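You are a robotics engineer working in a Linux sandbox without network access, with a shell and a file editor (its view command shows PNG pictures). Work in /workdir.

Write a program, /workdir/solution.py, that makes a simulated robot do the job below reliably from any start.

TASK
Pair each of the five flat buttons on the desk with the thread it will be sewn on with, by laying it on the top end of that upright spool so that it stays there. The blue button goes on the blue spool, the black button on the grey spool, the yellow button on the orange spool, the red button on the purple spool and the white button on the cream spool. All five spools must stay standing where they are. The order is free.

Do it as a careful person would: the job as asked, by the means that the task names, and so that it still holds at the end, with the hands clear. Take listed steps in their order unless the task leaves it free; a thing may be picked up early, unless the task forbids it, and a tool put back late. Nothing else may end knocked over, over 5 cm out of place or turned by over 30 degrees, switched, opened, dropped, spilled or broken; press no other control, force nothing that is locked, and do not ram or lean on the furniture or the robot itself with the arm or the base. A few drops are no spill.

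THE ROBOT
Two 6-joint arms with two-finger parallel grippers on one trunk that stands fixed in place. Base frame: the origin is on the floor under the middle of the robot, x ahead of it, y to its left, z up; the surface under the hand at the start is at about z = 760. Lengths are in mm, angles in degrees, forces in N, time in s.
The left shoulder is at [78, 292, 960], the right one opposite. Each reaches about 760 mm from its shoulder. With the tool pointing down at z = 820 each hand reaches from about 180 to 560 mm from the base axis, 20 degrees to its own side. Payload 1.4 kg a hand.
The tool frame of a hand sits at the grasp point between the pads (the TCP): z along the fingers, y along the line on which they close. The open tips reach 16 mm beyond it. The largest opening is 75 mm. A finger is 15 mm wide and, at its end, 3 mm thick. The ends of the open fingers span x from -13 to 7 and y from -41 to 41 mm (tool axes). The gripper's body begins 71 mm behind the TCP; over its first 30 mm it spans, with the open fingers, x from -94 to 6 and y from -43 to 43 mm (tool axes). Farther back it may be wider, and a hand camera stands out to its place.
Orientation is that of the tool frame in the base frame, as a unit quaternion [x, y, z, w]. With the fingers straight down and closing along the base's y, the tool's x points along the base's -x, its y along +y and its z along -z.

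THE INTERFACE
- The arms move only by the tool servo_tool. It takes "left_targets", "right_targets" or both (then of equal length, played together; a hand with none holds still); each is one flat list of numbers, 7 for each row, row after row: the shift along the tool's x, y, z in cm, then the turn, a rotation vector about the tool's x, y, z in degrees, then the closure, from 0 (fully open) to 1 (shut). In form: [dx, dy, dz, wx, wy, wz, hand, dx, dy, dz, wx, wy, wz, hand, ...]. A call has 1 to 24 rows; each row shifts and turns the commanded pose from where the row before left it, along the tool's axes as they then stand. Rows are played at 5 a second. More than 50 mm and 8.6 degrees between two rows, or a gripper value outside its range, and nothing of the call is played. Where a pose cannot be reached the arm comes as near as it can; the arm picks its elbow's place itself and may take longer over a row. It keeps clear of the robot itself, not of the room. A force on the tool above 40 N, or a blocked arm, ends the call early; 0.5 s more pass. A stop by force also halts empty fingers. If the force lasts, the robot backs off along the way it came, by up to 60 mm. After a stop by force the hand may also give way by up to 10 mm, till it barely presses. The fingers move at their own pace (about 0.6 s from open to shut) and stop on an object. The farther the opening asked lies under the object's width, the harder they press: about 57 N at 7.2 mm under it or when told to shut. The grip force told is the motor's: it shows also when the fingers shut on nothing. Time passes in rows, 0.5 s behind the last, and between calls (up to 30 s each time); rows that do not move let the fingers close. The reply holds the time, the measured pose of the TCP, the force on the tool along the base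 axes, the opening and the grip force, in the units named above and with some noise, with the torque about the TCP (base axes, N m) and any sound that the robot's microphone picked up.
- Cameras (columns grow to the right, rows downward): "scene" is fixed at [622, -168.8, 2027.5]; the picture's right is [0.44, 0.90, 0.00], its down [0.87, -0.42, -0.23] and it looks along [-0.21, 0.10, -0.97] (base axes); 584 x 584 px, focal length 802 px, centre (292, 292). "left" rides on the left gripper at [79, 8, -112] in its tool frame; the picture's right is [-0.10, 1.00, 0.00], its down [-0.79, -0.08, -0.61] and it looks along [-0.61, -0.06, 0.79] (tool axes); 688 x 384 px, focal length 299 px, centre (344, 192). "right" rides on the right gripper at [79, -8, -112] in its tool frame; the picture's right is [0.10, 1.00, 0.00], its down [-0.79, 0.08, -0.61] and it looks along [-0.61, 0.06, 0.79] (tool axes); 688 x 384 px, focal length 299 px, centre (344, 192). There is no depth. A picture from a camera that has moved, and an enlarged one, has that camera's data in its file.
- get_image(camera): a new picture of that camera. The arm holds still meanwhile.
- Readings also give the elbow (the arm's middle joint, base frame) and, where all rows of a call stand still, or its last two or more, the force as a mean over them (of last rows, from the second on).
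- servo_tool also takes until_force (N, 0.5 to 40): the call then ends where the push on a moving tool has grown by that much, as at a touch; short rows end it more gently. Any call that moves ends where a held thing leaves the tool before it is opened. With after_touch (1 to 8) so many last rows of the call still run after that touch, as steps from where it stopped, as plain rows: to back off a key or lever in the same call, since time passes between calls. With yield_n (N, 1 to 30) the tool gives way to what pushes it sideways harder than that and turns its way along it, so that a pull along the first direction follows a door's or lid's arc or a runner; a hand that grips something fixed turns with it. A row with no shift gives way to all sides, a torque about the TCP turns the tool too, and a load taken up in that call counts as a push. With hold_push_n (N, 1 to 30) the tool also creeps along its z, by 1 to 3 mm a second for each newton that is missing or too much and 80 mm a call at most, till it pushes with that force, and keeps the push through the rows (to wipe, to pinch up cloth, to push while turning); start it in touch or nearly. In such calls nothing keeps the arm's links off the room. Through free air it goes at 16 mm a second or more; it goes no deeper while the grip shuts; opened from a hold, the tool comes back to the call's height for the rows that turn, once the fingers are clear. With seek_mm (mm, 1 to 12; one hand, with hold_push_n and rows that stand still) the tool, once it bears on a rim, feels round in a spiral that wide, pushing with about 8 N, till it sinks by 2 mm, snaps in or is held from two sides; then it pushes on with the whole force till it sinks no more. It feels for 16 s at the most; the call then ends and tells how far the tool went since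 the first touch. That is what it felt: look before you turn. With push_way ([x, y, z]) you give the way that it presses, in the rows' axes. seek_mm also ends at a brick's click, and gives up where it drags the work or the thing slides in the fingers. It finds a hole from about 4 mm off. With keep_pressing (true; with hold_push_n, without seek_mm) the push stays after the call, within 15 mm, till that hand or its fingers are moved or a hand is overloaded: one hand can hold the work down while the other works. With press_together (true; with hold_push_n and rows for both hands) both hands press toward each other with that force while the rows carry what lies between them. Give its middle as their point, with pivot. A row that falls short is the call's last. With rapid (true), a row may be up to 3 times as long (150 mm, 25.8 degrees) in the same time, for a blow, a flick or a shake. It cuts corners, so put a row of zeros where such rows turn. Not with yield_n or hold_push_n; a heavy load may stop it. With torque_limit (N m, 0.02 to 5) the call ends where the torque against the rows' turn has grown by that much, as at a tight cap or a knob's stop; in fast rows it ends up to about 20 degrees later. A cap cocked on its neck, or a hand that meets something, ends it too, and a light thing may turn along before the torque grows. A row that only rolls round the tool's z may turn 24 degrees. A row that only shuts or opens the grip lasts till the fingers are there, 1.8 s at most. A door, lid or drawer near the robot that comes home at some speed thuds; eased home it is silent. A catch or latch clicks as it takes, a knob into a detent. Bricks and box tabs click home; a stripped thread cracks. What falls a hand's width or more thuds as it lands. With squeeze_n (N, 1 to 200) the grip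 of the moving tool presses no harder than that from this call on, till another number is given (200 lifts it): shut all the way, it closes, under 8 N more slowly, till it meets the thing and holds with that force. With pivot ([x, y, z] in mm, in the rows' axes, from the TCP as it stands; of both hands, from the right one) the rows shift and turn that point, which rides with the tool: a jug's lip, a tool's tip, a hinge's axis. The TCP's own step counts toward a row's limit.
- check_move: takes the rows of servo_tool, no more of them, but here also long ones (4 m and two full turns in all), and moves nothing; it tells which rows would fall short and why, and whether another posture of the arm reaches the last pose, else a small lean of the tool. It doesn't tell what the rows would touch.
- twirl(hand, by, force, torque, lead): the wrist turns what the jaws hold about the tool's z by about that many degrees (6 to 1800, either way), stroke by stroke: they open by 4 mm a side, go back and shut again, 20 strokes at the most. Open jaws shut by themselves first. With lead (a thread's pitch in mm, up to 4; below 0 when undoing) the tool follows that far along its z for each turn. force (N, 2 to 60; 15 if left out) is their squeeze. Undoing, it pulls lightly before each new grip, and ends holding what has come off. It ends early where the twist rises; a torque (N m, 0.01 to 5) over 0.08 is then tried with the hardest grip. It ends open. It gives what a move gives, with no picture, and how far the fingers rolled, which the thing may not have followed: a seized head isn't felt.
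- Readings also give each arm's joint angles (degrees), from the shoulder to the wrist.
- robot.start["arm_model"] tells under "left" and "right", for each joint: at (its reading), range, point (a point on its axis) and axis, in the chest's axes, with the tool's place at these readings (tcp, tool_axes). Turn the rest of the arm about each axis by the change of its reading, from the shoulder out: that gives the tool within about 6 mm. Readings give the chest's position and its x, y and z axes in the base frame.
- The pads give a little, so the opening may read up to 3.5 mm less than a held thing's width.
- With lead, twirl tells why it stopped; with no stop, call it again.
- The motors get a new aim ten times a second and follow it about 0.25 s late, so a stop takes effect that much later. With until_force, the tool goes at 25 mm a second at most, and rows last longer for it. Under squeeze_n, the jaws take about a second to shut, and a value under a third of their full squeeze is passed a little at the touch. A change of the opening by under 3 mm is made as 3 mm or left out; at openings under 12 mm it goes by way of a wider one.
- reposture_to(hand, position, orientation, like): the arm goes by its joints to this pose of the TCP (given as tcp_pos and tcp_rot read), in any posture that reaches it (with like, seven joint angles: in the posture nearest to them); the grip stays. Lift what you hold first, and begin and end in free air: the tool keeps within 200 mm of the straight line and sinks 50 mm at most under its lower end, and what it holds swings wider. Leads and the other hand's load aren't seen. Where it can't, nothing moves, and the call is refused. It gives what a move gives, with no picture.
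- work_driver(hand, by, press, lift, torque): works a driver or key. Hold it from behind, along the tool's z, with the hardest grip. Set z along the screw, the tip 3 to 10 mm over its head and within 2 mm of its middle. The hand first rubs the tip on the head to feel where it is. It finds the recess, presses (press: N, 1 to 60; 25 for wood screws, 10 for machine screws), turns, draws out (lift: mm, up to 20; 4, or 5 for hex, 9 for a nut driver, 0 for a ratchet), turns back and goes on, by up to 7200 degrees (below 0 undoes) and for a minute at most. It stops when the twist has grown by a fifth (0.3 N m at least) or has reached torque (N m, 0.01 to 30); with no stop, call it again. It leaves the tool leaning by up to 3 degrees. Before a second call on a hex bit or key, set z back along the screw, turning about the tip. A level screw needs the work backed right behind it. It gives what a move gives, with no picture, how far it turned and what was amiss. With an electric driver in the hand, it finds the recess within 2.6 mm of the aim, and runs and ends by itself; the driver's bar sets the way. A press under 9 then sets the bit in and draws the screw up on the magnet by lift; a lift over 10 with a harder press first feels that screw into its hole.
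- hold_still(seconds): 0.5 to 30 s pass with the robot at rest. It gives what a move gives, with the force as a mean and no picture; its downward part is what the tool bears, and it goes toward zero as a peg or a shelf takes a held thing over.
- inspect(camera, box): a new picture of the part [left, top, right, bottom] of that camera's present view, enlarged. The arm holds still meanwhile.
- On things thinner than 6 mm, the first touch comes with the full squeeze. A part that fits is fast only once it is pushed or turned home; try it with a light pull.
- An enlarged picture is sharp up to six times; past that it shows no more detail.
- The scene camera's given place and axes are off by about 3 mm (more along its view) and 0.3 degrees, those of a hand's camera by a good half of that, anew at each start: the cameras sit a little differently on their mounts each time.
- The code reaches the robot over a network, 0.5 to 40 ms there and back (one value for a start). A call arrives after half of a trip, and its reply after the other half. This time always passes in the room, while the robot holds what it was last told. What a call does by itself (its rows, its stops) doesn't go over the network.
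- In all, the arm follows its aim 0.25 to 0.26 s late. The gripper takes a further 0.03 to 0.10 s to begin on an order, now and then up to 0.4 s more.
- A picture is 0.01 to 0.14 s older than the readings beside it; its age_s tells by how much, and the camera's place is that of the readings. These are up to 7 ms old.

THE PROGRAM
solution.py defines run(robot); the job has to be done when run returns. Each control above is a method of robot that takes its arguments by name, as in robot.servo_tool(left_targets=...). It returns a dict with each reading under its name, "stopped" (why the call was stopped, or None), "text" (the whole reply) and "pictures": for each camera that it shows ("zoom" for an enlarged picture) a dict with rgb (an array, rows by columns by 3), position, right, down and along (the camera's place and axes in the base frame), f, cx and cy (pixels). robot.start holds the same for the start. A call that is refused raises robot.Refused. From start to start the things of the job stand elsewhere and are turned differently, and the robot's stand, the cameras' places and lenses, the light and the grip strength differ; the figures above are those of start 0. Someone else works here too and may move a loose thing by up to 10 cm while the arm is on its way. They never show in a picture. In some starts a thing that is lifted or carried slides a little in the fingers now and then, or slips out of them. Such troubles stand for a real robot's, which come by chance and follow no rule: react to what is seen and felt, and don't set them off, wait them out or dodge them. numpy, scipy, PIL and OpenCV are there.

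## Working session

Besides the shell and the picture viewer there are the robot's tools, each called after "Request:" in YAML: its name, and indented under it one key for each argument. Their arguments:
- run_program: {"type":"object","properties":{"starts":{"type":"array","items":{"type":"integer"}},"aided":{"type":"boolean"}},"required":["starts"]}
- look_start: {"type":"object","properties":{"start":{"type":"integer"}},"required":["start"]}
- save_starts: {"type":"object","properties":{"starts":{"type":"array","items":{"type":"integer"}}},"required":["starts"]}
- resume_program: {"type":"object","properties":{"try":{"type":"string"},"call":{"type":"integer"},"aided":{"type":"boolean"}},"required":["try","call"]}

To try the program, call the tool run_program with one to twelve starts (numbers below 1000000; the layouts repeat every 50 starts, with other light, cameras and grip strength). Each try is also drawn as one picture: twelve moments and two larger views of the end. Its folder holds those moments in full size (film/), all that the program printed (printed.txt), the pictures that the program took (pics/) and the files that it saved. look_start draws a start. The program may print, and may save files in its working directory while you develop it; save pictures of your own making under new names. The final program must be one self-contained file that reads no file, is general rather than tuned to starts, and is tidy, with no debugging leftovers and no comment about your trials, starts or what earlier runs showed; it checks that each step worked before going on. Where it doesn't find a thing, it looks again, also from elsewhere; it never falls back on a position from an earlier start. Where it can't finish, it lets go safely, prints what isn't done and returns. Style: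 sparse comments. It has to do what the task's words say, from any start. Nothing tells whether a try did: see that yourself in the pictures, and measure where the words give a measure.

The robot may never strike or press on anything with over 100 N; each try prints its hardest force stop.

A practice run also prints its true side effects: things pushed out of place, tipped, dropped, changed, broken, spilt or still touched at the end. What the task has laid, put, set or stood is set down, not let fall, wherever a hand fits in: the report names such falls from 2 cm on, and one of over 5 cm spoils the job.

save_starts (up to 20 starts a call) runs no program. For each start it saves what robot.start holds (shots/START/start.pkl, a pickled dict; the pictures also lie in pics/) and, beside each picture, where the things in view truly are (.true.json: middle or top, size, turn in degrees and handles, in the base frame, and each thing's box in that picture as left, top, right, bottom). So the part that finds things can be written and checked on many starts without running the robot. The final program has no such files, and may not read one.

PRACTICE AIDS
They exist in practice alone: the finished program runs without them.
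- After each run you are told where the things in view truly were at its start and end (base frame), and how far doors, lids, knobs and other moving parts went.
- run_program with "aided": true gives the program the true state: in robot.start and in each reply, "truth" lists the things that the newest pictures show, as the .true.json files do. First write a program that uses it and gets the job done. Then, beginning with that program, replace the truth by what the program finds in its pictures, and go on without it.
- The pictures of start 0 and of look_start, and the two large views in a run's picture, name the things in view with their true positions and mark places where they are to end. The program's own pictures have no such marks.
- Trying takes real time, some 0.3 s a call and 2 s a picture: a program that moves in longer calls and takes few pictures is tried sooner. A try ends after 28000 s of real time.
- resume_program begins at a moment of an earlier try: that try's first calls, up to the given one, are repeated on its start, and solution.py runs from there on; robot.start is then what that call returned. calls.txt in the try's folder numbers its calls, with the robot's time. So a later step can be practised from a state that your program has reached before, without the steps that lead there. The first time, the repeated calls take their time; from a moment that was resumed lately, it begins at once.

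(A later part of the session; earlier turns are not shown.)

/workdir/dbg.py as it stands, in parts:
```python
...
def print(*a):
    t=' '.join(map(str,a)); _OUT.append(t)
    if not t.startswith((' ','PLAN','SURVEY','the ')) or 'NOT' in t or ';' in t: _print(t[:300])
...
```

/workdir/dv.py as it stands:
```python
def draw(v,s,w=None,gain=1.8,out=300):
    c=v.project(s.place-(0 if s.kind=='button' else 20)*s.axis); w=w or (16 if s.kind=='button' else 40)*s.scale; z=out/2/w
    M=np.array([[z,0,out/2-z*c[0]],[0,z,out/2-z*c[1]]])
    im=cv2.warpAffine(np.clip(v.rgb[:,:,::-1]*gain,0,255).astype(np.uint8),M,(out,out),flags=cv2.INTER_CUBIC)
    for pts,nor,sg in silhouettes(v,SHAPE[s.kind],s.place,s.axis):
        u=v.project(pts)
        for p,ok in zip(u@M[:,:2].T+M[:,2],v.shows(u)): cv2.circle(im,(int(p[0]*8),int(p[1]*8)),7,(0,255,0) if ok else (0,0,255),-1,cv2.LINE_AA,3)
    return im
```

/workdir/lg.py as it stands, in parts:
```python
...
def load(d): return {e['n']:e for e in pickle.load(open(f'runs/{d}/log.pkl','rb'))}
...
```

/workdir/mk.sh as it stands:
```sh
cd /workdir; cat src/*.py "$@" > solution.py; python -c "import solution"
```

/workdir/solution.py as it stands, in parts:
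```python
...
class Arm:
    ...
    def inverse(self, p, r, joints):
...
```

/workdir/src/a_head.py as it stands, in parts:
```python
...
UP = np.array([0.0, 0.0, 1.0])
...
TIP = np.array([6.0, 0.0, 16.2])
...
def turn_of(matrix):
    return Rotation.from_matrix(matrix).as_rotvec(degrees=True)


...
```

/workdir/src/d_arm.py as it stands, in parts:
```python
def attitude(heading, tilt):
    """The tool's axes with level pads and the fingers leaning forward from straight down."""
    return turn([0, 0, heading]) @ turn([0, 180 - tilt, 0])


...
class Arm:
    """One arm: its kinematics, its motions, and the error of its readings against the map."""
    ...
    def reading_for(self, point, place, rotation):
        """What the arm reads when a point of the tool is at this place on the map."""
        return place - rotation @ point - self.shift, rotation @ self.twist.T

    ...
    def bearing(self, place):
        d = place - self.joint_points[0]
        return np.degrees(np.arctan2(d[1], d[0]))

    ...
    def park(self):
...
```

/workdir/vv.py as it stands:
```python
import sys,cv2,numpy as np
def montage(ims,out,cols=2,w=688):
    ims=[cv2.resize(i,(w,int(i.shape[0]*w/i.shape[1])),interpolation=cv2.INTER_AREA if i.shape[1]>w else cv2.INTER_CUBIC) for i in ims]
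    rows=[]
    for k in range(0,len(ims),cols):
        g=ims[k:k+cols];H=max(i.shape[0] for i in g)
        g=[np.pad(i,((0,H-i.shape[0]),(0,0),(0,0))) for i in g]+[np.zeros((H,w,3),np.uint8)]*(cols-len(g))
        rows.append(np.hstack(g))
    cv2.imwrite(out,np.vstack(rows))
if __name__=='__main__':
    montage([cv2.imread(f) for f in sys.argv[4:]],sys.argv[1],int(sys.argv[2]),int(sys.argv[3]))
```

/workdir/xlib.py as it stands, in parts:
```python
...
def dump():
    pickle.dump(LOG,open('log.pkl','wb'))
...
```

Request:
run_program:
  starts: [22]
  aided: true

```text
start 22: the program ran to its end; ended at 38 s after 32 calls; force stops 0; side effects: none; picture: runs/016_start22/film.png
truly, at the start (base frame, mm): button middle [275.0, -224.0, 762.0], turned -36.0 degrees; thread spool middle [386.0, -241.0, 789.0], turned 136.0 degrees; button middle [330.0, -127.0, 762.0], turned 155.0 degrees; thread spool middle [404.0, -162.0, 789.0], turned -134.0 degrees; button middle [297.0, -47.0, 762.0], turned 8.0 degrees; thread spool middle [468.0, -3.0, 789.0], turned 137.0 degrees; button middle [326.0, 149.0, 762.0], turned -100.0 degrees; thread spool middle [451.0, 191.0, 789.0], turned -120.0 degrees; button middle [308.0, 249.0, 762.0], turned -21.0 degrees; thread spool middle [415.0, 286.0, 789.0], turned -172.0 degrees; sewing thread middle [585.0, -268.0, 760.0]; pair of shorts middle [667.0, -46.0, 766.0], its own corners [[589.0, 87.0, 761.0], [575.0, 91.0, 761.0], [605.0, -271.0, 762.0], [555.0, -148.0, 762.0]], 56% lying open
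truly, at the end (base frame, mm): button middle [275.0, -224.0, 762.0], turned -36.0 degrees; thread spool middle [386.0, -241.0, 789.0], turned 136.0 degrees; button middle [330.0, -127.0, 762.0], turned 155.0 degrees; thread spool middle [404.0, -162.0, 789.0], turned -134.0 degrees; button middle [297.0, -47.0, 762.0], turned 8.0 degrees; thread spool middle [468.0, -3.0, 789.0], turned 137.0 degrees; button middle [326.0, 149.0, 762.0], turned -100.0 degrees; thread spool middle [451.0, 191.0, 789.0], turned -120.0 degrees; button middle [308.0, 249.0, 762.0], turned -21.0 degrees; thread spool middle [415.0, 286.0, 789.0], turned -172.0 degrees; sewing thread middle [585.0, -268.0, 760.0]; wrist strap middle [576.0, -430.0, 762.0]; charging cable plug middle [625.0, -448.0, 763.0], turned -54.0 degrees
        read-aim [1.55 0.32 2.21] rot [-0.18 -0.24 -0.29] Fz 2.1 z 809.3
z10 r2         read-aim [2.05 0.42 2.11] rot [-0.19 -0.24 -0.18] Fz 2.2 z 789.2
z0 r2          read-aim [2.35 1.22 2.11] rot [-0.19 -0.24 -0.18] Fz 3.2 z 779.2
z-4 r2         read-aim [2.35 0.92 4.51] rot [-0.19 -0.24 -0.18] Fz 1.6 z 777.6
z-8 r2         read-aim [2.25 0.92 8.51] rot [-0.19 -0.24 -0.18] Fz 2.0 z 777.6
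z-12 r2        read-aim [ 2.25  0.92 12.51] rot [-0.19 -0.24 -0.18] Fz 1.5 z 777.6
z-16 r2        read-aim [ 2.15  0.92 16.51] rot [-0.19 -0.24 -0.18] Fz 1.5 z 777.6
z-20 r2        read-aim [ 2.15  0.92 20.41] rot [-0.19 -0.24 -0.18] Fz 2.6 z 777.5
z10 r2         read-aim [-2.55  1.52 15.31] rot [-0.26  0.45 -0.18] Fz -2.4 z 802.4
z30 r2         read-aim [-3.25  1.32 15.31] rot [-0.26  0.45 -0.18] Fz -2.1 z 822.4
z60 r2         read-aim [-2.95  1.12 14.11] rot [-0.13  0.46 -0.28] Fz -2.2 z 851.2
z30 r2         read-aim [ 0.85  1.32 20.61] rot [-0.18 -0.24 -0.29] Fz 2.1 z 827.7
reposture      read-aim [-3.25  0.12 -3.59] rot [-0.17  0.8  -0.28] Fz -3.1 z 833.5
z30 r2         read-aim [ 1.65 -0.38  1.51] rot [-0.18 -0.24 -0.29] Fz 1.3 z 808.6
z60 r2         read-aim [-2.35 -0.38 -2.99] rot [-0.14  0.58 -0.28] Fz -2.1 z 834.1
z30 r2         read-aim [ 1.25 -0.88  2.41] rot [-0.18 -0.24 -0.29] Fz 2.3 z 809.5
z10 r0         read-aim [ 1.15 -1.18  2.01] rot [-0.18 -0.24 -0.29] Fz 2.5 z 789.1
z0 r0          read-aim [ 1.85 -0.88  2.01] rot [-0.19 -0.13 -0.29] Fz 2.4 z 779.1
z-4 r0         read-aim [ 2.45 -0.58  3.81] rot [-0.18 -0.24 -0.29] Fz 3.4 z 776.9
z-8 r0         read-aim [ 2.45 -0.68  7.81] rot [-0.18 -0.24 -0.29] Fz 2.4 z 776.9
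z-12 r0        read-aim [ 2.45 -0.68 11.81] rot [-0.18 -0.24 -0.29] Fz 2.9 z 776.9
z-16 r0        read-aim [ 2.45 -0.68 15.81] rot [-0.18 -0.24 -0.29] Fz 2.6 z 776.9
z-20 r0        read-aim [ 2.45 -0.68 19.81] rot [-0.18 -0.24 -0.29] Fz 4.0 z 776.9
z10 r0         read-aim [-1.95 -0.08 16.11] rot [-0.13  0.34 -0.16] Fz -1.7 z 803.2
z30 r2         read-aim [-2.25 -0.48 15.21] rot [-0.14  0.58 -0.28] Fz -2.4 z 822.3
z60 r2         read-aim [-2.15 -0.48 15.81] rot [-0.13  0.46 -0.28] Fz -2.1 z 852.9
z30 r2         read-aim [ 1.45 -0.78 20.51] rot [-0.17 -0.35 -0.29] Fz 2.7 z 827.6
reposture      read-aim [-4.25 -0.28 -3.59] rot [-0.17  0.8  -0.28] Fz -3.0 z 833.5
z30 r2         read-aim [ 0.55 -0.78  1.51] rot [-0.19 -0.13 -0.29] Fz 0.8 z 808.6
z60 r2         read-aim [-2.85 -0.98 -2.49] rot [-0.13  0.46 -0.28] Fz -2.1 z 834.6
every row is in reach
```

```bash
cd /workdir && sed -n 1,200p runs/016_start22/log.txt | cut -c1-400 | grep -v "^left\|^chest" | sed -n 20,110p
```

```text
right_finger_force: 0.0
right_joint angles: [0.8, -4.4, 0.0, 150.4, 22.0, 88.1, -9.7]
right_elbow: [60.1, -299.9, 1223.0]
right joints allow a turn about the tool's z of: [120.0, -100.0]
>>>> z30 r2         read-aim [1.55 0.32 2.21] rot [-0.18 -0.24 -0.29] Fz 2.1 z 809.3
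servo_tool t: 6.2
right_tcp_pos: [254.5, -299.1, 789.2]
right_tcp_rot: [-0.094, 0.99, 0.008, 0.106]
right_force: [-0.7, 0.0, 2.2]
right_mean force: [0.26, 0.16, 2.71]
right_ft_torque: [-0.04, 0.01, 0.0]
right_opening: 34.5
right_finger_force: 0.1
right_joint angles: [0.9, 0.3, 0.0, 152.5, 15.1, 88.1, -9.7]
right_elbow: [81.2, -299.9, 1224.1]
right joints allow a turn about the tool's z of: [120.0, -100.0]
>>>> z10 r2         read-aim [2.05 0.42 2.11] rot [-0.19 -0.24 -0.18] Fz 2.2 z 789.2
servo_tool t: 7.4
right_tcp_pos: [254.8, -298.3, 779.2]
right_tcp_rot: [-0.094, 0.99, 0.008, 0.106]
right_force: [0.9, -0.1, 3.2]
right_mean force: [-0.09, -0.38, 2.89]
right_ft_torque: [-0.01, 0.01, 0.01]
right_opening: 34.5
right_finger_force: 0.0
right_joint angles: [1.1, 2.9, 0.0, 153.4, 11.6, 88.1, -9.6]
right_elbow: [92.9, -299.0, 1224.0]
right joints allow a turn about the tool's z of: [120.0, -100.0]
>>>> z0 r2          read-aim [2.35 1.22 2.11] rot [-0.19 -0.24 -0.18] Fz 3.2 z 779.2
servo_tool t: 8.5
right_tcp_pos: [254.8, -298.6, 777.6]
right_tcp_rot: [-0.094, 0.99, 0.008, 0.106]
right_force: [0.8, 0.2, 1.6]
right_mean force: [-0.06, 0.39, 2.41]
right_ft_torque: [-0.05, 0.07, -0.04]
right_opening: 34.5
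right_finger_force: 0.1
right_joint angles: [0.9, 3.3, 0.0, 153.5, 11.0, 88.1, -9.6]
right_elbow: [95.1, -298.9, 1223.9]
right joints allow a turn about the tool's z of: [120.0, -100.0]
>>>> z-4 r2         read-aim [2.35 0.92 4.51] rot [-0.19 -0.24 -0.18] Fz 1.6 z 777.6
servo_tool t: 9.2
right_tcp_pos: [254.7, -298.6, 777.6]
right_tcp_rot: [-0.094, 0.99, 0.008, 0.106]
right_force: [-0.2, 0.2, 2.0]
right_ft_torque: [-0.05, 0.07, -0.01]
right_opening: 34.5
right_finger_force: 0.1
right_joint angles: [0.9, 3.3, 0.0, 153.5, 11.0, 88.1, -9.6]
right_elbow: [95.1, -298.9, 1223.9]
right hand out of reach, approached as far as the arm can: row 1 (row 1: the arm would meet the robot's body; short by 4.0 mm and 0.0 degrees)
right joints allow a turn about the tool's z of: [120.0, -100.0]
>>>> z-8 r2         read-aim [2.25 0.92 8.51] rot [-0.19 -0.24 -0.18] Fz 2.0 z 777.6
servo_tool t: 10.0
right_tcp_pos: [254.7, -298.6, 777.6]
right_tcp_rot: [-0.094, 0.99, 0.008, 0.106]
right_force: [0.2, 0.3, 1.5]
right_ft_torque: [0.02, 0.04, -0.04]
right_opening: 34.5
right_finger_force: 0.0
right_joint angles: [0.9, 3.3, 0.0, 153.6, 11.0, 88.1, -9.6]
right_elbow: [95.1, -298.9, 1223.9]
right hand out of reach, approached as far as the arm can: row 1 (row 1: the arm would meet the robot's body; short by 4.0 mm and 0.0 degrees)
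right joints allow a turn about the tool's z of: [120.0, -100.0]
>>>> z-12 r2        read-aim [ 2.25  0.92 12.51] rot [-0.19 -0.24 -0.18] Fz 1.5 z 777.6
servo_tool t: 10.7
right_tcp_pos: [254.6, -298.6, 777.6]
right_tcp_rot: [-0.094, 0.99, 0.008, 0.106]
right_force: [-0.3, 0.0, 1.5]
right_ft_torque: [-0.05, 0.04, -0.04]
right_opening: 34.5
right_finger_force: 0.1
right_joint angles: [0.9, 3.3, 0.0, 153.6, 11.0, 88.1, -9.6]
right_elbow: [95.1, -298.9, 1223.9]
right hand out of reach, approached as far as the arm can: row 1 (row 1: the arm would meet the robot's body; short by 4.0 mm and 0.0 degrees)
right joints allow a turn about the tool's z of: [120.0, -100.0]
>>>> z-16 r2        read-aim [ 2.15  0.92 16.51] rot [-0.19 -0.24 -0.18] Fz 1.5 z 777.6
servo_tool t: 11.4
right_tcp_pos: [254.6, -298.6, 777.5]
right_tcp_rot: [-0.094, 0.99, 0.008, 0.106]
right_force: [0.2, -0.8, 2.6]
right_ft_torque: [-0.03, 0.07, -0.01]
right_opening: 34.5
right_finger_force: 0.0
right_joint angles: [0.9, 3.3, 0.0, 153.6, 11.0, 88.1, -9.6]
right_elbow: [95.1, -298.9, 1223.9]
right hand out of reach, approached as far as the arm can: row 1 (row 1: the arm would meet the robot's body; short by 4.0 mm and 0.0 degrees)
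right joints allow a turn about the tool's z of: [120.0, -100.0]
```

```bash
cd /workdir && cat > t21.py <<'E'
import pickle,glob,sys,numpy as np
np.set_printoptions(suppress=True,precision=1,linewidth=200)
for f in sorted(glob.glob('runs/01[1235]_*/steps.pkl')):
    S=pickle.load(open(f,'rb'))
    G=np.array([g for s,(st,g,l,e),o,m,t in S])
    print(f[5:-10],G.min(0),G.max(0))
E
python t21.py | awk 'NR%1==0' | cut -c1-140; python - <<'E'
import pickle
s=pickle.load(open('/workdir/shots/0/start.pkl','rb'))
print(s['arm_model']['right']['range']); print(s['arm_model']['right']['point']); print(s.keys())
E
cat > x1.py <<'E'


np.set_printoptions(suppress=True,precision=1,linewidth=200)
import pickle
def run(robot):
    OUT=[];RES=[]
    arms=[Arm(robot,s) for s in('left','right')]
    for a in arms: a.park()
    for arm in arms[1:]:
      for y in (-400,-300,-200,-100,0,100):
        for tilt in (0,12,24):
          for dh in (-60,0,60):
            P=np.array([400.,y,760]); R=attitude(0.6*arm.bearing(P)+dh,tilt)
            p0,r0=arm.aim; p,r=arm.reading_for(TIP,P+100*UP,R)
            rows=[*r0.T@(p-p0)/10,*turn_of(r0.T@r),0.5,*r.T@[0,0,-10.5],0,0,0,0.5,*r.T@[-25,0,0],0,0,0,0.5]
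            x=robot.check_move(right_targets=[float(v) for v in rows])
            RES.append((P,R,tilt,dh,{k:v for k,v in x.items() if k!='pictures'}))
    print(RES[0][-1])
    pickle.dump(RES,open('res.pkl','wb'))
E
sh mk.sh x1.py
```

```text
011_start0 [-4.3 17.2 47.2 14.8 88.3 -1.7] [ 31.7  55.6 117.8  62.5  95.7  12.8]
011_start1 [ 4.  14.2 35.9 -7.  88.1 -1.2] [ 39.4  60.5 121.7  72.4 100.   29.9]
011_start16 [ 1.9 17.2 47.2 -9.9 89.9 -1.9] [ 45.   56.8 122.2  63.  119.9  32.7]
011_start4 [  0.5   8.8  30.5 -19.1  73.9 -34.3] [ 33.8  63.1 135.2  74.4 106.4  21.5]
012_start13 [-0.1 11.2 42.4 12.4 88.3  0.2] [ 53.6  58.8 124.7  66.8 100.2  16.2]
012_start19 [-23.2  16.3  35.8   5.1  87.3 -11.4] [ 33.7  60.1 120.   71.2  93.5  16.3]
012_start20 [  1.1   0.3  35.8  13.1  84.1 -42.1] [ 57.5  60.6 138.7  70.1  97.3  19.7]
012_start23 [-2.  15.  48.5  7.  88.9 -3.6] [ 45.4  56.6 119.8  59.   98.7  16.8]
012_start27 [-4.7 10.7 49.4 12.8 89.4 -4.9] [ 51.7  57.3 123.7  69.4 104.1  17.3]
012_start29 [ -1.2   5.2  45.7 -24.   89.9   0.6] [ 40.7  55.9 138.6  60.6  99.5  15. ]
012_start3 [-8.1 26.2 33.9 13.8 89.4 -4.6] [ 39.3  62.  104.7  67.4  97.2  16.2]
012_start6 [ -9.9   3.7  54.3 -20.3  88.   -6.6] [ 29.6  51.6 134.2  58.9 102.4  24.3]
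013_start10 [ 3.1 17.2 47.9  7.2 89.4  3.5] [ 33.3  56.7 118.4  57.9  97.4  27.2]
013_start11 [ 4.1 -2.6 41.9  3.1 89.  -1.2] [ 42.   57.4 141.7  70.3  93.4  15.7]
013_start12 [ -1.2  -5.4  41.3  15.1  87.6 -15.8] [ 47.2  59.4 141.   68.7  93.1  20.7]
013_start14 [-2.7  5.7 56.1  9.4 88.9 -1.4] [ 31.9  50.7 131.9  57.3  98.8  23.1]
013_start15 [-8.5  9.3 34.1 -0.  90.1 -6.1] [ 47.7  61.4 127.8  69.4 112.2  29.3]
013_start17 [-5.2 -7.7 44.7 -2.2 90.9 -1.3] [ 35.4  57.6 147.9  59.3  97.3  12.9]
013_start2 [ 0.9  4.5 41.7  4.1 87.5 -6.8] [ 41.5  57.3 133.6  62.9  95.9  15.6]
013_start27 [-4.8 10.5 46.4 10.1 89.5 -4.9] [ 51.9  56.2 126.5  71.1 104.5  17.4]
013_start5 [ -7.1   9.9  37.9  18.1  81.2 -23.3] [ 36.8  59.6 127.5  72.4  92.8  12.6]
013_start7 [-3.9 11.4 32.7 19.3 88.1 -2.2] [ 42.1  62.6 122.8  70.2  98.1  15.5]
013_start8 [ 0.1 17.8 48.6 10.3 88.8 -3.5] [ 32.4  55.6 117.1  58.1 109.5  35.6]
013_start9 [ 0.8  0.4 46.6 13.  90.3  2.6] [ 36.1  55.9 138.4  65.2  96.8  12.9]
015_start18 [ -1.7 -11.3  48.2   0.5  88.1  -1.3] [ 41.5  54.  150.3  63.1  96.9  16.6]
015_start21 [ 2.   8.1 39.5 15.4 88.8 -4.5] [ 25.5  59.6 130.   68.8  94.1  12.2]
015_start22 [ 1.9 -8.  82.9  9.  89.  -1. ] [ 47.3  37.3 147.1  54.6  95.5  21.5]
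015_start24 [-9.1 12.4 47.5 13.8 87.1 -4.4] [ 36.7  54.2 124.   64.4  99.8  26.9]
015_start25 [-8.7 11.3 46.7 11.3 89.  -4.5] [ 33.   56.4 125.5  60.7  96.5  24. ]
015_start26 [ 1.8 15.8 33.8  6.5 90.9  1.8] [ 34.1  62.5 119.2  68.5  98.8  17.7]
015_start28 [ 1.4  8.3 35.1  1.3 89.9 -1.3] [ 32.   60.9 129.7  76.9  96.4  12.7]
015_start54 [  0.4  12.8  54.3   3.1  74.2 -32.3] [ 32.9  52.3 125.5  56.8 116.7  47. ]
015_start56 [-20.1   4.3  52.  -19.3  87.1 -10.3] [ 29.9  52.1 130.2  60.7 102.2  24.7]
015_start66 [ 2.5 11.4 48.5 -8.  89.8 -0.9] [ 45.   56.2 125.3  63.7 119.6  34.2]
015_start77 [-4.7 10.8 49.5 10.4 89.1 -4. ] [ 51.8  56.9 126.4  68.6 104.3  16.9]
015_start79 [ -1.4   5.6  46.8 -22.9  90.2   0.7] [ 40.7  55.4 138.6  60.1 100.5  15.2]
[[-148.0, 173.0], [-88.0, 118.0], [0.0, 0.0], [2.0, 175.0], [-88.0, 88.0], [2.0, 178.0], [-118.0, 118.0]]
[[60.0, -300.0, -40.9], [79.1, -293.9, 0.0], [79.1, -293.9, 0.0], [145.7, -272.7, 254.6], [386.1, -196.2, 257.3], [424.1, -184.2, 183.6], [386.7, -196.2, 148.0]]
dict_keys(['stopped', 'text', 't', 'left_tcp_pos', 'left_tcp_rot', 'left_force', 'left_ft_torque', 'left_opening', 'left_finger_force', 'left_joint angles', 'left_elbow', 'right_tcp_pos', 'right_tcp_rot', 'right_force', 'right_ft_torque', 'right_opening', 'right_finger_force', 'right_joint angles', 'right_elbow', 'chest position', 'chest axes', 'pictures', 'arm_model'])
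```

Request:
run_program:
  starts: [22]
  aided: true

```text
start 22: the program ran to its end; ended at 9 s after 56 calls; force stops 0; side effects: none; picture: runs/017_start22/film.png
truly, at the start (base frame, mm): button middle [275.0, -224.0, 762.0], turned -36.0 degrees; thread spool middle [386.0, -241.0, 789.0], turned 136.0 degrees; button middle [330.0, -127.0, 762.0], turned 155.0 degrees; thread spool middle [404.0, -162.0, 789.0], turned -134.0 degrees; button middle [297.0, -47.0, 762.0], turned 8.0 degrees; thread spool middle [468.0, -3.0, 789.0], turned 137.0 degrees; button middle [326.0, 149.0, 762.0], turned -100.0 degrees; thread spool middle [451.0, 191.0, 789.0], turned -120.0 degrees; button middle [308.0, 249.0, 762.0], turned -21.0 degrees; thread spool middle [415.0, 286.0, 789.0], turned -172.0 degrees; sewing thread middle [585.0, -268.0, 760.0]; pair of shorts middle [667.0, -46.0, 766.0], its own corners [[589.0, 87.0, 761.0], [575.0, 91.0, 761.0], [605.0, -271.0, 762.0], [555.0, -148.0, 762.0]], 56% lying open
truly, at the end (base frame, mm): button middle [275.0, -224.0, 762.0], turned -36.0 degrees; thread spool middle [386.0, -241.0, 789.0], turned 136.0 degrees; button middle [330.0, -127.0, 762.0], turned 155.0 degrees; thread spool middle [404.0, -162.0, 789.0], turned -134.0 degrees; button middle [297.0, -47.0, 762.0], turned 8.0 degrees; thread spool middle [468.0, -3.0, 789.0], turned 137.0 degrees; button middle [326.0, 149.0, 762.0], turned -100.0 degrees; thread spool middle [451.0, 191.0, 789.0], turned -120.0 degrees; button middle [308.0, 249.0, 762.0], turned -21.0 degrees; thread spool middle [415.0, 286.0, 789.0], turned -172.0 degrees; wrist strap middle [576.0, -430.0, 762.0]
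{'stopped': None, 'text': "right hand would fall short: row 3 (row 3: the arm would meet the robot's body; short by 73.0 mm and 0.0 degrees; no clear posture reaches the last pose from here)", 'right hand would fall short': "row 3 (row 3: the arm would meet the robot's body; short by 73.0 mm and 0.0 degrees; no clear posture reaches the last pose from here)", 'truth': [{'name': 'button', 'centre': [275.0, -224.0, 762.0], 'size': [22.0, 21.0, 4.0], 'yaw': -36.0, 'tilt': 0, 'foot_top_z': [760.0, 764.0]}, {'name': 'thread spool', 'centre': [386.0, -241.0, 789.0], 'size': [25.0, 25.0, 58.0], 'yaw': 136.0, 'tilt': 0, 'foot_top_z': [760.0, 818.0]}, {'name': 'button', 'centre': [330.0, -127.0, 762.0], 'size': [22.0, 21.0, 4.0], 'yaw': 155.0, 'tilt': 0, 'foot_top_z': [760.0, 764.0]}, {'name': 'thread spool', 'centre': [404.0, -162.0, 789.0], 'size': [25.0, 25.0, 58.0], 'yaw': -134.0, 'tilt': 0, 'foot_top_z': [760.0, 818.0]}, {'name': 'button', 'centre': [297.0, -47.0, 762.0], 'size': [22.0, 21.0, 4.0], 'yaw': 8.0, 'tilt': 0, 'foot_top_z': [760.0, 764.0]}, {'name': 'thread spool', 'centre': [468.0, -3.0, 789.0], 'size': [25.0, 25.0, 58.0], 'yaw': 137.0, 'tilt': 0, 'foot_top_z': [760.0, 818.0]}, {'name': 'button', 'centre': [326.0, 149.0, 762.0], 'size': [22.0, 21.0, 4.0], 'yaw': -100.0, 'tilt': 0, 'foot_top_z': [760.0, 764.0]}, {'name': 'thread spool', 'centre': [451.0, 191.0, 789.0], 'size': [25.0, 25.0, 58.0], 'yaw': -120.0, 'tilt': 0, 'foot_top_z': [760.0, 818.0]}, {'name': 'button', 'centre': [308.0, 249.0, 762.0], 'size': [22.0, 21.0, 4.0], 'yaw': -21.0, 'tilt': 0, 'foot_top_z': [760.0, 764.0]}, {'name': 'thread spool', 'centre': [415.0, 286.0, 789.0], 'size': [25.0, 25.0, 58.0], 'yaw': -172.0, 'tilt': 0, 'foot_top_z': [760.0, 818.0]}, {'name': 'wrist strap', 'centre': [576.0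, -430.0, 762.0], 'corners': [[591.0, -466.0, 762.0], [574.0, -388.0, 762.0], [566.0, -390.0, 762.0], [577.0, -468.0, 762.0]], 'top_z': 762.0}]}
```

```bash
cd /workdir && cat > t22.py <<'E'
import pickle,re,numpy as np
from solution import *
np.set_printoptions(suppress=True,precision=0,linewidth=200)
class R: pass
r=R(); r.start=pickle.load(open('shots/22/start.pkl','rb'))
arm=Arm(r,'right')
for P,Rm,tilt,dh,x in pickle.load(open('runs/017_start22/res.pkl','rb')):
    t=x.get('right hand would fall short','')
    m=re.findall(r'row (\d): (.*?); short by ([\d.]+) mm and ([\d.]+)',t)
    s=float(m[-1][2]) if m else 0
    Q=P+[-250+s,0,-5]
    j=arm.inverse(*arm.reading_for(TIP,Q,Rm),np.array([-arm.outward * arm.bearing(Q), 25, 95, 30, 90, 0]))
    print(Q[:2],tilt,dh,j,[(a,b[:32],c,d) for a,b,c,d in m])
E
python t22.py
```

```text
[ 223. -400.] 0 -60 [-39.  14. 144.  22.  90.  31.] [('3', "the arm would meet the robot's b", '73.0', '0.0')]
[ 173. -400.] 0 0 [-34.   8. 152.  20.  90. -24.] [('3', "the arm would meet the robot's b", '23.0', '0.0')]
[ 213. -400.] 0 60 [-18.   8. 152.  20.  90. -69.] [('3', "the arm would meet the robot's b", '63.0', '0.0')]
[ 229. -400.] 12 -60 [-33.   6. 153.  12.  97.  37.] [('3', "the arm would meet the robot's b", '79.0', '0.0')]
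[ 272. -400.] 12 0 [-25.  13. 144.  12.  87. -14.] [('3', "the arm would meet the robot's b", '122.0', '0.0')]
[ 224. -400.] 12 60 [-28.   5. 153.  19.  78. -78.] [('3', "the arm would meet the robot's b", '74.0', '0.0')]
[ 235. -400.] 24 -60 [-24.   0. 160.   2. 107.  43.] [('3', "the arm would meet the robot's b", '85.0', '0.0')]
[ 308. -400.] 24 0 [-23.  11. 149.  -3.  85. -12.] [('3', "the arm would meet the robot's b", '158.0', '0.0')]
[ 233. -400.] 24 60 [-38.   7. 152.  21.  66. -88.] [('3', "the arm would meet the robot's b", '83.0', '0.0')]
[ 219. -300.] 0 -60 [-13.   7. 154.  20.  90.  47.] [('3', "the arm would meet the robot's b", '69.0', '0.0')]
[ 201. -300.] 0 0 [ -0.   7. 153.  20.  90.  -0.] [('3', "the arm would meet the robot's b", '51.0', '0.0')]
[ 219. -300.] 0 60 [ 13.   7. 154.  20.  90. -47.] [('3', "the arm would meet the robot's b", '69.0', '0.0')]
[ 231. -300.] 12 -60 [ -3.   1. 158.  15. 100.  56.] [('3', "the arm would meet the robot's b", '81.0', '0.0')]
[ 273. -300.] 12 0 [ -0.   9. 149.  10.  90.  -0.] [('3', "the arm would meet the robot's b", '123.0', '0.0')]
[ 228. -300.] 12 60 [  3.   0. 159.  15.  80. -56.] [('3', "the arm would meet the robot's b", '78.0', '0.0')]
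[ 255. -300.] 24 -60 [  8.   2. 158.  11. 112.  66.] [('3', "the arm would meet the robot's b", '105.0', '0.0')]
[ 309. -300.] 24 0 [ -0.   7. 154.  -5.  90.  -0.] [('3', "the arm would meet the robot's b", '159.0', '0.0')]
[ 237. -300.] 24 60 [ -9.  -2. 162.  11.  68. -67.] [('3', "the arm would meet the robot's b", '87.0', '0.0')]
[ 212. -200.] 0 -60 [ 18.   8. 153.  20.  90.  69.] [('3', "the arm would meet the robot's b", '62.0', '0.0')]
[ 176. -200.] 0 0 [ 33.   8. 152.  20.  90.  23.] [('3', "the arm would meet the robot's b", '26.0', '0.0')]
[ 224. -200.] 0 60 [ 39.  14. 144.  22.  90. -31.] [('3', "the arm would meet the robot's b", '74.0', '0.0')]
[ 234. -200.] 12 -60 [ 27.   7. 151.  19. 102.  77.] [('3', "the arm would meet the robot's b", '84.0', '0.0')]
[ 271. -200.] 12 0 [ 25.  13. 144.  12.  93.  15.] [('3', "the arm would meet the robot's b", '121.0', '0.0')]
[ 230. -200.] 12 60 [ 32.   6. 152.  12.  83. -37.] [('3', "the arm would meet the robot's b", '80.0', '0.0')]
[ 271. -200.] 24 -60 [ 32.  12. 146.  19. 114.  82.] [('3', "the arm would meet the robot's b", '121.0', '0.0')]
[ 308. -200.] 24 0 [ 23.  11. 149.  -3.  95.  12.] [('3', "the arm would meet the robot's b", '158.0', '0.0')]
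[ 233. -200.] 24 60 [ 24.  -0. 161.   2.  73. -43.] [('3', "the arm would meet the robot's b", '83.0', '0.0')]
[ 203. -100.] 0 -60 [ 43.  16. 141.  23.  90.  84.] [('3', "the arm would meet the robot's b", '53.0', '0.0')]
[ 184. -100.] 0 0 [ 52.  21. 133.  26.  90.  33.] [('3', "the arm would meet the robot's b", '34.0', '0.0')]
[ 226. -100.] 0 60 [ 55.  26. 126.  29.  90. -24.] [('3', "the arm would meet the robot's b", '76.0', '0.0')]
[ 216. -100.] 12 -60 [ 50.  16. 138.  26. 102.  91.] [('3', "the arm would meet the robot's b", '66.0', '0.0')]
[ 261. -100.] 12 0 [ 44.  21. 132.  16.  95.  25.] [('3', "the arm would meet the robot's b", '111.0', '0.0')]
[ 230. -100.] 12 60 [ 51.  17. 137.  15.  84. -27.] [('3', "the arm would meet the robot's b", '80.0', '0.0')]
[ 284. -100.] 24 -60 [ 47.  24. 127.  28. 114.  89.] [('3', "the arm would meet the robot's b", '134.0', '0.0')]
[ 302. -100.] 24 0 [ 42.  19. 137.   2.  99.  22.] [('3', "the arm would meet the robot's b", '152.0', '0.0')]
[ 232. -100.] 24 60 [ 46.  11. 148.   0.  77. -30.] [('3', "the arm would meet the robot's b", '82.0', '0.0')]
[199.   0.] 0 -60 [ 56.  29. 120.  31.  90.  92.] [('3', "the arm would meet the robot's b", '49.0', '0.0')]
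[192.   0.] 0 0 [ 61.  36. 108.  36.  90.  36.] [('3', "the arm would meet the robot's b", '42.0', '0.0')]
[227.   0.] 0 60 [ 64.  40. 101.  39.  90. -21.] [('3', "the arm would meet the robot's b", '77.0', '0.0')]
[213.   0.] 12 -60 [ 61.  30. 117.  35. 102.  96.] [('3', "the arm would meet the robot's b", '63.0', '0.0')]
[258.   0.] 12 0 [ 56.  33. 111.  25.  96.  30.] [('3', "the arm would meet the robot's b", '108.0', '0.0')]
[228.   0.] 12 60 [ 61.  31. 116.  23.  85. -23.] [('3', "the arm would meet the robot's b", '78.0', '0.0')]
[290.   0.] 24 -60 [ 57.  37. 104.  39. 114.  92.] [('3', "the arm would meet the robot's b", '140.0', '0.0')]
[293.   0.] 24 0 [ 54.  30. 119.  10. 102.  27.] [('3', "the arm would meet the robot's b", '143.0', '0.0')]
[230.   0.] 24 60 [ 58.  24. 129.   5.  80. -25.] [('3', "the arm would meet the robot's b", '80.0', '0.0')]
[182. 100.] 0 -60 [66. 43. 95. 42. 90. 96.] [('1', 'joint 4 at its end (1 is at the ', '32.0', '1.0')]
[224. 100.] 0 0 [64. 56. 70. 54. 90. 34.] [('1', 'joint 4 at its end (1 is at the ', '74.0', '9.0')]
[221. 100.] 0 60 [ 70.  57.  67.  55.  90. -19.] [('1', 'joint 4 at its end (1 is at the ', '71.0', '15.0')]
[168. 100.] 12 -60 [ 73.  43.  92.  47. 102. 104.] [('1', 'joint 4 at its end (1 is at the ', '18.0', '1.0')]
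[163. 100.] 12 0 [74. 42. 94. 35. 98. 44.] [('1', "the arm can't take that pose fro", '13.0', '2.0')]
[164. 100.] 12 60 [ 76.  42.  95.  31.  87. -14.] [('1', 'joint 4 at its end (1 is at the ', '14.0', '3.0')]
[157. 100.] 24 -60 [ 80.  47.  87.  55. 112. 112.] [('1', 'joint 4 at its end (1 is at the ', '7.0', '0.0')]
[289. 100.] 24 0 [ 62.  43.  94.  22. 103.  30.] [('3', "the arm would meet the robot's b", '139.0', '0.0')]
[229. 100.] 24 60 [ 66.  38. 104.  16.  80. -22.] [('3', "the arm would meet the robot's b", '79.0', '0.0')]
```

```bash
cd /workdir && python t18.py 30 2>&1 | cut -c1-230 | tail -60
```

```text
012_start6  black   30 true[0. 0. 2.] land[0. 0.] est[-0.6 -0.1  2.4] rangeerr   0.7 held -1.9 pre  1.1 fits[ 1.8 -3.2 -2.6 -2.4 -0.9] hw[-1.3 -0.1  1.6] op20.7
015_start56 black   30 true[-0.1 -1.   3. ] land[-0.1 -1. ] est[-0.1 -0.9  3.4] rangeerr   0.2 held -0.6 pre  1.7 fits[-1.9 -1.6 -2.  -1.6 -0.7] hw[-0.1  0.   1.1] op20.6
013_start8  red     30 true[ 0.2 -1.   2. ] land[ 0.2 -1. ] est[-0.7 -0.6  2.8] rangeerr   1.2 held -1.5 pre  1.4 fits[-0.7  0.5 -2.1 -1.4  0.2] hw[-0.8 -0.   1.5] op20.6
011_start4  white   30 true[ 2.2 -1.8  2. ] land[ 2.2 -1.8] est[-0.1 -1.4  3.5] rangeerr   2.7 held -0.4 pre -0.4 fits[-1.  -0.3  4.4  0.9 -0.5] hw[0.9 0.2 2.4] op20.6
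013_start17 white   30 true[2.  0.4 2. ] land[2.  0.4] est[0.5 0.1 2.9] rangeerr   1.7 held -1.1 pre  1.0 fits[-2.4 -1.1 -0.6  0.7 -1.9] hw[-0.2  0.1  1.8] op20.7
015_start54 white   30 true[ 1.1 -0.9  2. ] land[ 1.1 -0.9] est[ 0.6 -1.2  2.7] rangeerr   0.8 held  2.2 pre  0.6 fits[ 1.  -1.3  4.6  1.9 -1.3] hw[3.6 0.1 1.7] op20.5
011_start1  yellow  30 true[ 1.9 -0.5  2. ] land[ 1.9 -0.5] est[ 0.5 -0.6  2.8] rangeerr   1.7 held -1.7 pre  0.4 fits[-0.5  0.4 -1.3  0.4  1.1] hw[-0.9 -0.1  1.9] op20.8
011_start16 yellow  30 true[2.9 0.8 2. ] land[2.9 0.8] est[1.4 0.4 2.7] rangeerr   1.6 held -2.5 pre  0.2 fits[-2.2 -0.6 -2.5  2.4  1.7] hw[-2.1 -0.   1.5] op20.8
012_start23 yellow  30 true[ 2.2 -0.4  3. ] land[ 2.5 -1.3] est[ 0.5 -0.7  3. ] rangeerr   1.5 held -0.1 pre -0.2 fits[2.8 2.8 4.7 3.7 3.7] hw[ 0.6 -0.2  1.6] op20.4
013_start15 yellow  30 true[0. 0. 3.] land[0.2 1. ] est[-0.2  0.3  3.8] rangeerr   0.6 held  1.3 pre  1.4 fits[1.3 7.6 8.8 7.2 6.4] hw[ 2.  -0.   0.9] op20.4
013_start7  yellow  30 true[0. 0. 2.] land[0. 0.] est[-1.3 -0.1  3. ] rangeerr   1.7 held -2.0 pre -0.6 fits[-2.   1.2  3.   2.1  0.9] hw[-1.3 -0.   1.7] op20.4
015_start28 yellow  30 true[0. 0. 3.] land[0. 0.] est[0.3 0.2 2.8] rangeerr  -0.3 held  2.2 pre  0.4 fits[1.1 5.2 5.7 5.4 4.5 5.2 4.6] hw[3.1 0.1 1. ] op20.4
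015_start66 yellow  30 true[0.7 1.2 2. ] land[0.7 1.2] est[-0.9  1.1  2.7] rangeerr   1.8 held -0.5 pre  0.5 fits[ 2.2  2.9 -0.2  5.4  3.4] hw[ 0.6 -0.   1.9] op20.7
011_start1  blue    36 true[0. 0. 2.] land[0. 0.] est[-1.  -0.1  2.9] rangeerr   1.3 held -3.5 pre -1.6 fits[-3.1 -5.1 -5.1 -5.1 -4.8] hw[-3.2 -0.1  1.5] op20.5
015_start54 blue    36 true[ 1.  -0.1  2. ] land[ 1.  -0.1] est[-1.3  0.3  2.9] rangeerr   2.4 held -2.5 pre  1.9 fits[-2.2 -2.3 -3.1 -2.8 -2.5] hw[-2.4 -0.1  1. ] op20.6
012_start13 yellow  36 true[-0.9 -0.4  2. ] land[-0.9 -0.4] est[-0.8 -0.9  1.3] rangeerr  -0.4 held  1.5 pre  0.4 fits[-1.4  5.5  0.6  5.4  6.5] hw[ 1.9 -0.6  0.7] op20.7
011_start4  blue    42 true[0. 0. 2.] land[0. 0.] est[-0.  -0.2  2.3] rangeerr   0.1 held -1.9 pre -0.2 fits[-5.3 -5.5 -5.9 -5.5 -6.1] hw[-1.7 -0.   0.7] op20.6
012_start6  red     42 true[1.9 0.6 2. ] land[1.9 0.6] est[-0.7  0.4  2.6] rangeerr   2.6 held -3.3 pre  0.0 fits[-2.3 -4.6 -4.5 -4.  -6.2] hw[-3.   0.2  1.3] op20.7
015_start56 red     42 true[-0.7 -1.2  2. ] land[-0.7 -1.2] est[-0.6 -1.3  2.3] rangeerr  -0.0 held -0.7 pre  0.9 fits[-0.9 -3.1 -0.3 -2.  -5.1 -2.9 -1.8] hw[-0.3 -0.1  1.3] op20.8
011_start16 white   42 true[ 2. -2.  2.] land[ 2. -2.] est[-0.  -1.8  2.8] rangeerr   2.2 held -3.8 pre  0.4 fits[-2.8 -4.7 -5.2 -6.1 -3.5] hw[-3.3  0.2  1.8] op20.8
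012_start29 white   42 true[1.9 1.2 2. ] land[1.9 1.2] est[0.8 1.2 3. ] rangeerr   1.3 held -1.0 pre  1.2 fits[-0.2  0.5 -0.3 -4.7 -1. ] hw[-0.4  0.1  1.9] op20.7
015_start66 white   42 true[ 0. -1.  2.] land[ 1. -1.] est[-1.4 -0.6  2.4] rangeerr   1.5 held -2.7 pre -0.7 fits[-2.4 -2.3 -2.9 -3.4 -3.4] hw[-2.2  0.1  1.8] op20.9
015_start79 white   42 true[-0.2  2.   4. ] land[-0.2  2. ] est[0.4 1.5 3.5] rangeerr  -0.8 held  0.4 pre -1.0 fits[-2.4 -2.9 -2.1 -1.5 -2.8] hw[ 0.6 -0.1  0.6] op20.6
012_start27 yellow  42 true[1.8 0.8 2. ] land[1.8 0.8] est[-0.3  0.9  2.7] rangeerr   2.3 held -3.6 pre -0.5 fits[-3.5  2.8 -2.6 -5.  -1.6] hw[-3.3 -0.3  1.6] op20.4
013_start27 yellow  42 true[ 5.8 -0.8  2. ] land[ 5.8 -0.8] est[ 1.  -0.3  3.6] rangeerr   5.1 held -2.1 pre -0.4 fits[-2.1 -1.9  4.   2.2  0.2] hw[-1.8  0.2  1.2] op20.4
015_start77 yellow  42 true[ 4.5 -0.2  2. ] land[ 4.5 -0.2] est[ 0.5 -0.3  3.4] rangeerr   4.2 held -2.3 pre  0.1 fits[-0.6 -4.6  2.  -0.2 -6.2 -4.3 -0.5] hw[-1.7  0.   2.2] op20.6
6 1 land mean [ 0.8 -1.2] sd [0. 0.] err [ 0.1 -0.1  0. ] [0. 0. 0.]
12 94 land mean [-0.2 -0.1] sd [1.1 0.6] err [ 0.1 -0.1 -0.4] [0.8 0.3 0.8]
18 32 land mean [0.4 0. ] sd [1.  0.5] err [ 0.6 -0.1 -0.7] [0.7 0.3 0.6]
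24 24 land mean [0.9 0. ] sd [1.4 0.8] err [ 1.  -0.  -0.8] [1.1 0.3 0.6]
30 13 land mean [ 1.1 -0.2] sd [1.1 0.9] err [ 1.   0.  -0.7] [0.7 0.2 0.4]
36 3 land mean [ 0.  -0.2] sd [0.8 0.2] err [ 1.1  0.  -0.3] [1.  0.3 0.7]
42 10 land mean [ 1.8 -0.1] sd [1.9 1.2] err [ 1.7 -0.  -0.6] [1.7 0.3 0.6]
blue 35 land mean [ 0.1 -0. ] sd [1.  0.6] err [ 0.3 -0.1 -0.7] [0.8 0.3 0.7] held 0.8 pre 1.1 fits 0.6
black 35 land mean [-0.4 -0.1] sd [1.  0.5] err [-0.  -0.1 -0.2] [0.8 0.3 0.8] held 0.5 pre 2.0 fits 0.7
yellow 35 land mean [ 0.9 -0.2] sd [1.8 0.7] err [ 0.9 -0.1 -0.6] [1.4 0.4 0.6] held 0.1 pre 0.3 fits 1.8
red 36 land mean [0.1 0.2] sd [1.2 0.8] err [ 0.5 -0.  -0.5] [0.9 0.3 0.7] held 0.3 pre 1.4 fits 0.6
white 36 land mean [ 0.8 -0.1] sd [1.2 0.8] err [ 0.7  0.  -0.8] [0.8 0.3 0.7] held 0.7 pre 0.4 fits 0.9
```

```bash
cd /workdir && python - <<'E'
import pickle,numpy as np
np.set_printoptions(suppress=True,precision=2)
rows=pickle.load(open('rows.pkl','rb'))
for run in('011','012','013','015'):
    q=[r for r in rows if r['d'].startswith(run)]
    e=np.array([(r['true']-r['est'])[0] for r in q]); k=np.array([r['ray'][0]/-r['ray'][2] for r in q])
    b=(e@k)/(k@k)
    print(run,len(q),'height bias',b.round(2),'res sd',(e-b*k).std().round(2),'max',np.abs(e-b*k).max().round(1),'hw z',np.mean([r['hw'][2] for r in q]).round(2))
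q=[r for r in rows if r['tilt']>=24]
e=np.array([(r['true']-r['est'])[0] for r in q])
X=np.array([[1,r['ray'][0]/-r['ray'][2],r['pre']-r['held'],np.median(r['fits'])-r['held'],r['hw'][2]] for r in q])
for cols in([1],[2],[1,2],[1,3],[1,2,3],[0,1,4],[0,1,2,3,4]):
    b=np.linalg.lstsq(X[:,cols],e,rcond=None)[0]; res=e-X[:,cols]@b
    print(cols,b,res.std().round(2),np.abs(res).max().round(1))
E
diff src_012/a_head.py src/a_head.py; diff src_012/f_job.py src/f_job.py | head -60
```

```text
011 20 height bias 0.49 res sd 1.0 max 3.2 hw z 1.52
012 40 height bias 0.64 res sd 0.84 max 1.9 hw z 1.79
013 60 height bias 0.64 res sd 0.83 max 2.8 hw z 1.66
015 57 height bias 0.16 res sd 0.91 max 3.4 hw z 1.06
[1] [0.59] 1.12 3.0
[2] [0.59] 1.07 3.8
[1, 2] [0.35 0.35] 1.0 3.1
[1, 3] [0.49 0.24] 0.98 2.8
[1, 2, 3] [0.28 0.32 0.22] 0.86 2.9
[0, 1, 4] [-2.15  0.72  1.21] 0.8 3.4
[0, 1, 2, 3, 4] [-2.    0.74  0.19  0.17  0.82] 0.71 2.9
50a51
> GRIP_HEIGHT = 1.1  # of a button's middle over fingertips that rest on the desk
53c54
< TRIES = 3
---
> TRIES = 5
37c37
<             if s.support[0] < 0.75 or s.colour is None or colour_cost(s.colour, key) > 18:
---
>             if s.support[0] < 0.75 or s.colour is None or not has_colour(s, key):
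43a44,45
>         for name in filter(self.desk.paired, PAIRS):
>             seen.pop(("spool", PAIRS[name]), None)
47c49
<             if key not in found and (key == wanted or key in self.desk.lost or s.kind == "spool"):
---
>             if key not in found and (key == wanted or key in self.desk.lost or s.level > LEVEL["button"]):
144c146
<     def check_hold(self, arm):
---
>     def check_hold(self, arm, lifted=True):
154c156
<             # The picture tells the direction well and the range poorly: keep the range unless the button has slid.
---
>             # The picture tells the direction well and the range poorly: keep the height unless the button has slid.
156c158
<             slid = 1.5 * max(np.linalg.norm(np.cross(ray, s.place - place)) - 0.8, 0)
---
>             slid = lifted * 1.5 * max(np.linalg.norm(np.cross(ray, s.place - place)) - 0.8, 0)
171c173
<         grip = TIP + attitude(0, tilt).T @ [0.5 + min(1.4 / np.tan(np.radians(2 * tilt)), 4), 0, BUTTON_HALF]
---
>         grip = TIP + attitude(0, tilt).T @ [0.5 + min(1.4 / np.tan(np.radians(2 * tilt)), 4), 0, GRIP_HEIGHT]
197c199
<         arm.held = arm.to_tool(at_height(place, arm.to_map(grip)[2])), arm.rotation.T @ UP
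---
>         arm.held = arm.to_tool(at_height(place, arm.to_map(grip)[2])) * [1, 0, 1], arm.rotation.T @ UP
199c201
<         self.check_hold(arm)
---
>         self.check_hold(arm, lifted=False)
```

```bash
cd /workdir && cat > t23.py <<'E'
exec(open('lg.py').read().split("if __name__")[0])
import collections
for d in sorted(glob.glob('runs/01[1235]_start*')):
    d=d[5:]
    try: L=load(d)
    except Exception: continue
    T=[e['truth'] for e in L if e['truth']]
    import pickle
    st=int(d.split('start')[1])
    seen=[]
    # desk-level button positions ever seen
    for t in T:
        for o in t:
            if o['name'] in('button','thread spool') and o['centre'][2] in(762,789):
                c=np.array(o['centre'])
                if not any(np.linalg.norm(c-s)<7 for s in seen): seen.append(c)
    b=[s[:2].astype(int).tolist() for s in seen if s[2]==762]; s=[s for s in seen if s[2]==789]
    if len(b)>5 or len(s)>5: print(d,len(b),len(s),b)
E
python t23.py; ls shots | wc -l; python - <<'E'
import json,glob,numpy as np
B=[];S=[]
for f in glob.glob('/workdir/shots/*/pics/*scene*.true.json'):
    T=json.load(open(f)); T=T if isinstance(T,list) else T.get('things',T)
    for o in T:
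        if o['name']=='button': B.append(o['centre'])
        if o['name']=='thread spool': S.append(o['centre'])
print(len(B),np.min(B,0),np.max(B,0),np.min(S,0),np.max(S,0))
E
```

```text
30
150 [ 275. -359.  762.] [517. 325. 762.] [ 386. -352.  789.] [584. 313. 789.]Traceback (most recent call last):
  File "/workdir/t23.py", line 7, in <module>
    T=[e['truth'] for e in L if e['truth']]
                                ~^^^^^^^^^
TypeError: 'int' object is not subscriptable
```

```bash
cd /workdir && cat lg.py | head -20; sed -i 's/for e in L if e/for e in L.values() if e/' t23.py; python t23.py
```

```text
import pickle,time,glob,sys
exec(''.join(open(f).read() for f in sorted(glob.glob('src/*.py'))))
from vv import montage
np.set_printoptions(suppress=True,precision=2,linewidth=200)
def load(d): return {e['n']:e for e in pickle.load(open(f'runs/{d}/log.pkl','rb'))}
def view_of(e):
    v=View(dict(rgb=cv2.imdecode(e['jpg'],1),position=e['eye'],right=e['axes'][0],down=e['axes'][1],along=e['axes'][2],f=e['f'],cx=e['centre'][0]+.5,cy=e['centre'][1]+.5))
    v.hidden=cv2.imdecode(e['hidden'],0); return v
def overlay(e,gain=1.5):
    v=view_of(e); im=np.clip(v.rgb[:,:,::-1]*gain,0,255).astype(np.uint8).copy()
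    for k,p in e['places'].items():
        u=v.project(p)
        if v.shows(u,-20) or 1: cv2.drawMarker(im,tuple(int(x) for x in np.clip(u,-1e4,1e4)),(0,255,0),0,6); cv2.putText(im,k[1][:3],tuple(int(x) for x in np.clip(u+5,-1e4,1e4)),0,0.35,(0,255,0))
    cv2.drawContours(im,cv2.findContours(v.hidden,cv2.RETR_LIST,cv2.CHAIN_APPROX_NONE)[0],-1,(0,0,255),1)
    cv2.putText(im,str(e['n']),(3,14),0,0.5,(255,255,255)); return im
if __name__=='__main__':
    L=load(sys.argv[1]); ns=[int(x) for x in sys.argv[2:]] or [n for n in L if not L[n]['args']][:8]
    montage([overlay(L[n]) for n in ns],'v/a.png',2,688)
exec(open('dv.py').read())
def ss(s): return f"{s.kind} {s.place.round(1)} lean{turn_between(s.axis,UP)[:2].round(1)} sup{(s.support*100).astype(int)} vis{(s.visible*100).astype(int)} m{s.merit:.2f}"+('' if s.colour is None else f" col{np.round(s.colour*100).astype(int)}")
011_start1 7 5 [[517, -255], [368, -188], [463, -99], [355, 83], [429, 266], [415, -75], [390, -62]]
012_start13 8 5 [[402, -295], [355, -235], [420, -148], [394, 39], [348, 156], [346, -182], [345, -175], [343, -161]]
012_start19 6 5 [[421, -342], [441, -219], [462, -153], [396, 93], [447, 204], [390, -437]]
012_start23 6 5 [[481, -218], [405, -133], [428, -48], [421, 178], [450, 312], [394, -203]]
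012_start27 7 5 [[359, -327], [393, -193], [432, -139], [343, 85], [413, 226], [410, -292], [416, -288]]
013_start10 6 5 [[433, -279], [434, -183], [400, -100], [356, 98], [374, 164], [444, 95]]
013_start12 6 5 [[337, -227], [376, -136], [397, -67], [299, 138], [294, 287], [347, 304]]
013_start17 7 5 [[314, -326], [410, -239], [329, -148], [433, 43], [406, 191], [320, -204], [319, -215]]
013_start5 6 5 [[384, -339], [372, -179], [376, -146], [322, 102], [348, 197], [356, -264]]
013_start7 7 5 [[356, -203], [419, -115], [468, -62], [477, 144], [484, 325], [409, -207], [416, -208]]
015_start25 6 5 [[426, -359], [421, -243], [369, -163], [476, 33], [407, 102], [380, -277]]
015_start28 6 5 [[340, -292], [414, -158], [383, -106], [349, 136], [432, 259], [397, 163]]
015_start56 6 5 [[350, -347], [449, -202], [446, -141], [450, 100], [432, 175], [406, -418]]
015_start66 6 5 [[471, -196], [397, -89], [450, -50], [455, 165], [494, 254], [375, -164]]
```

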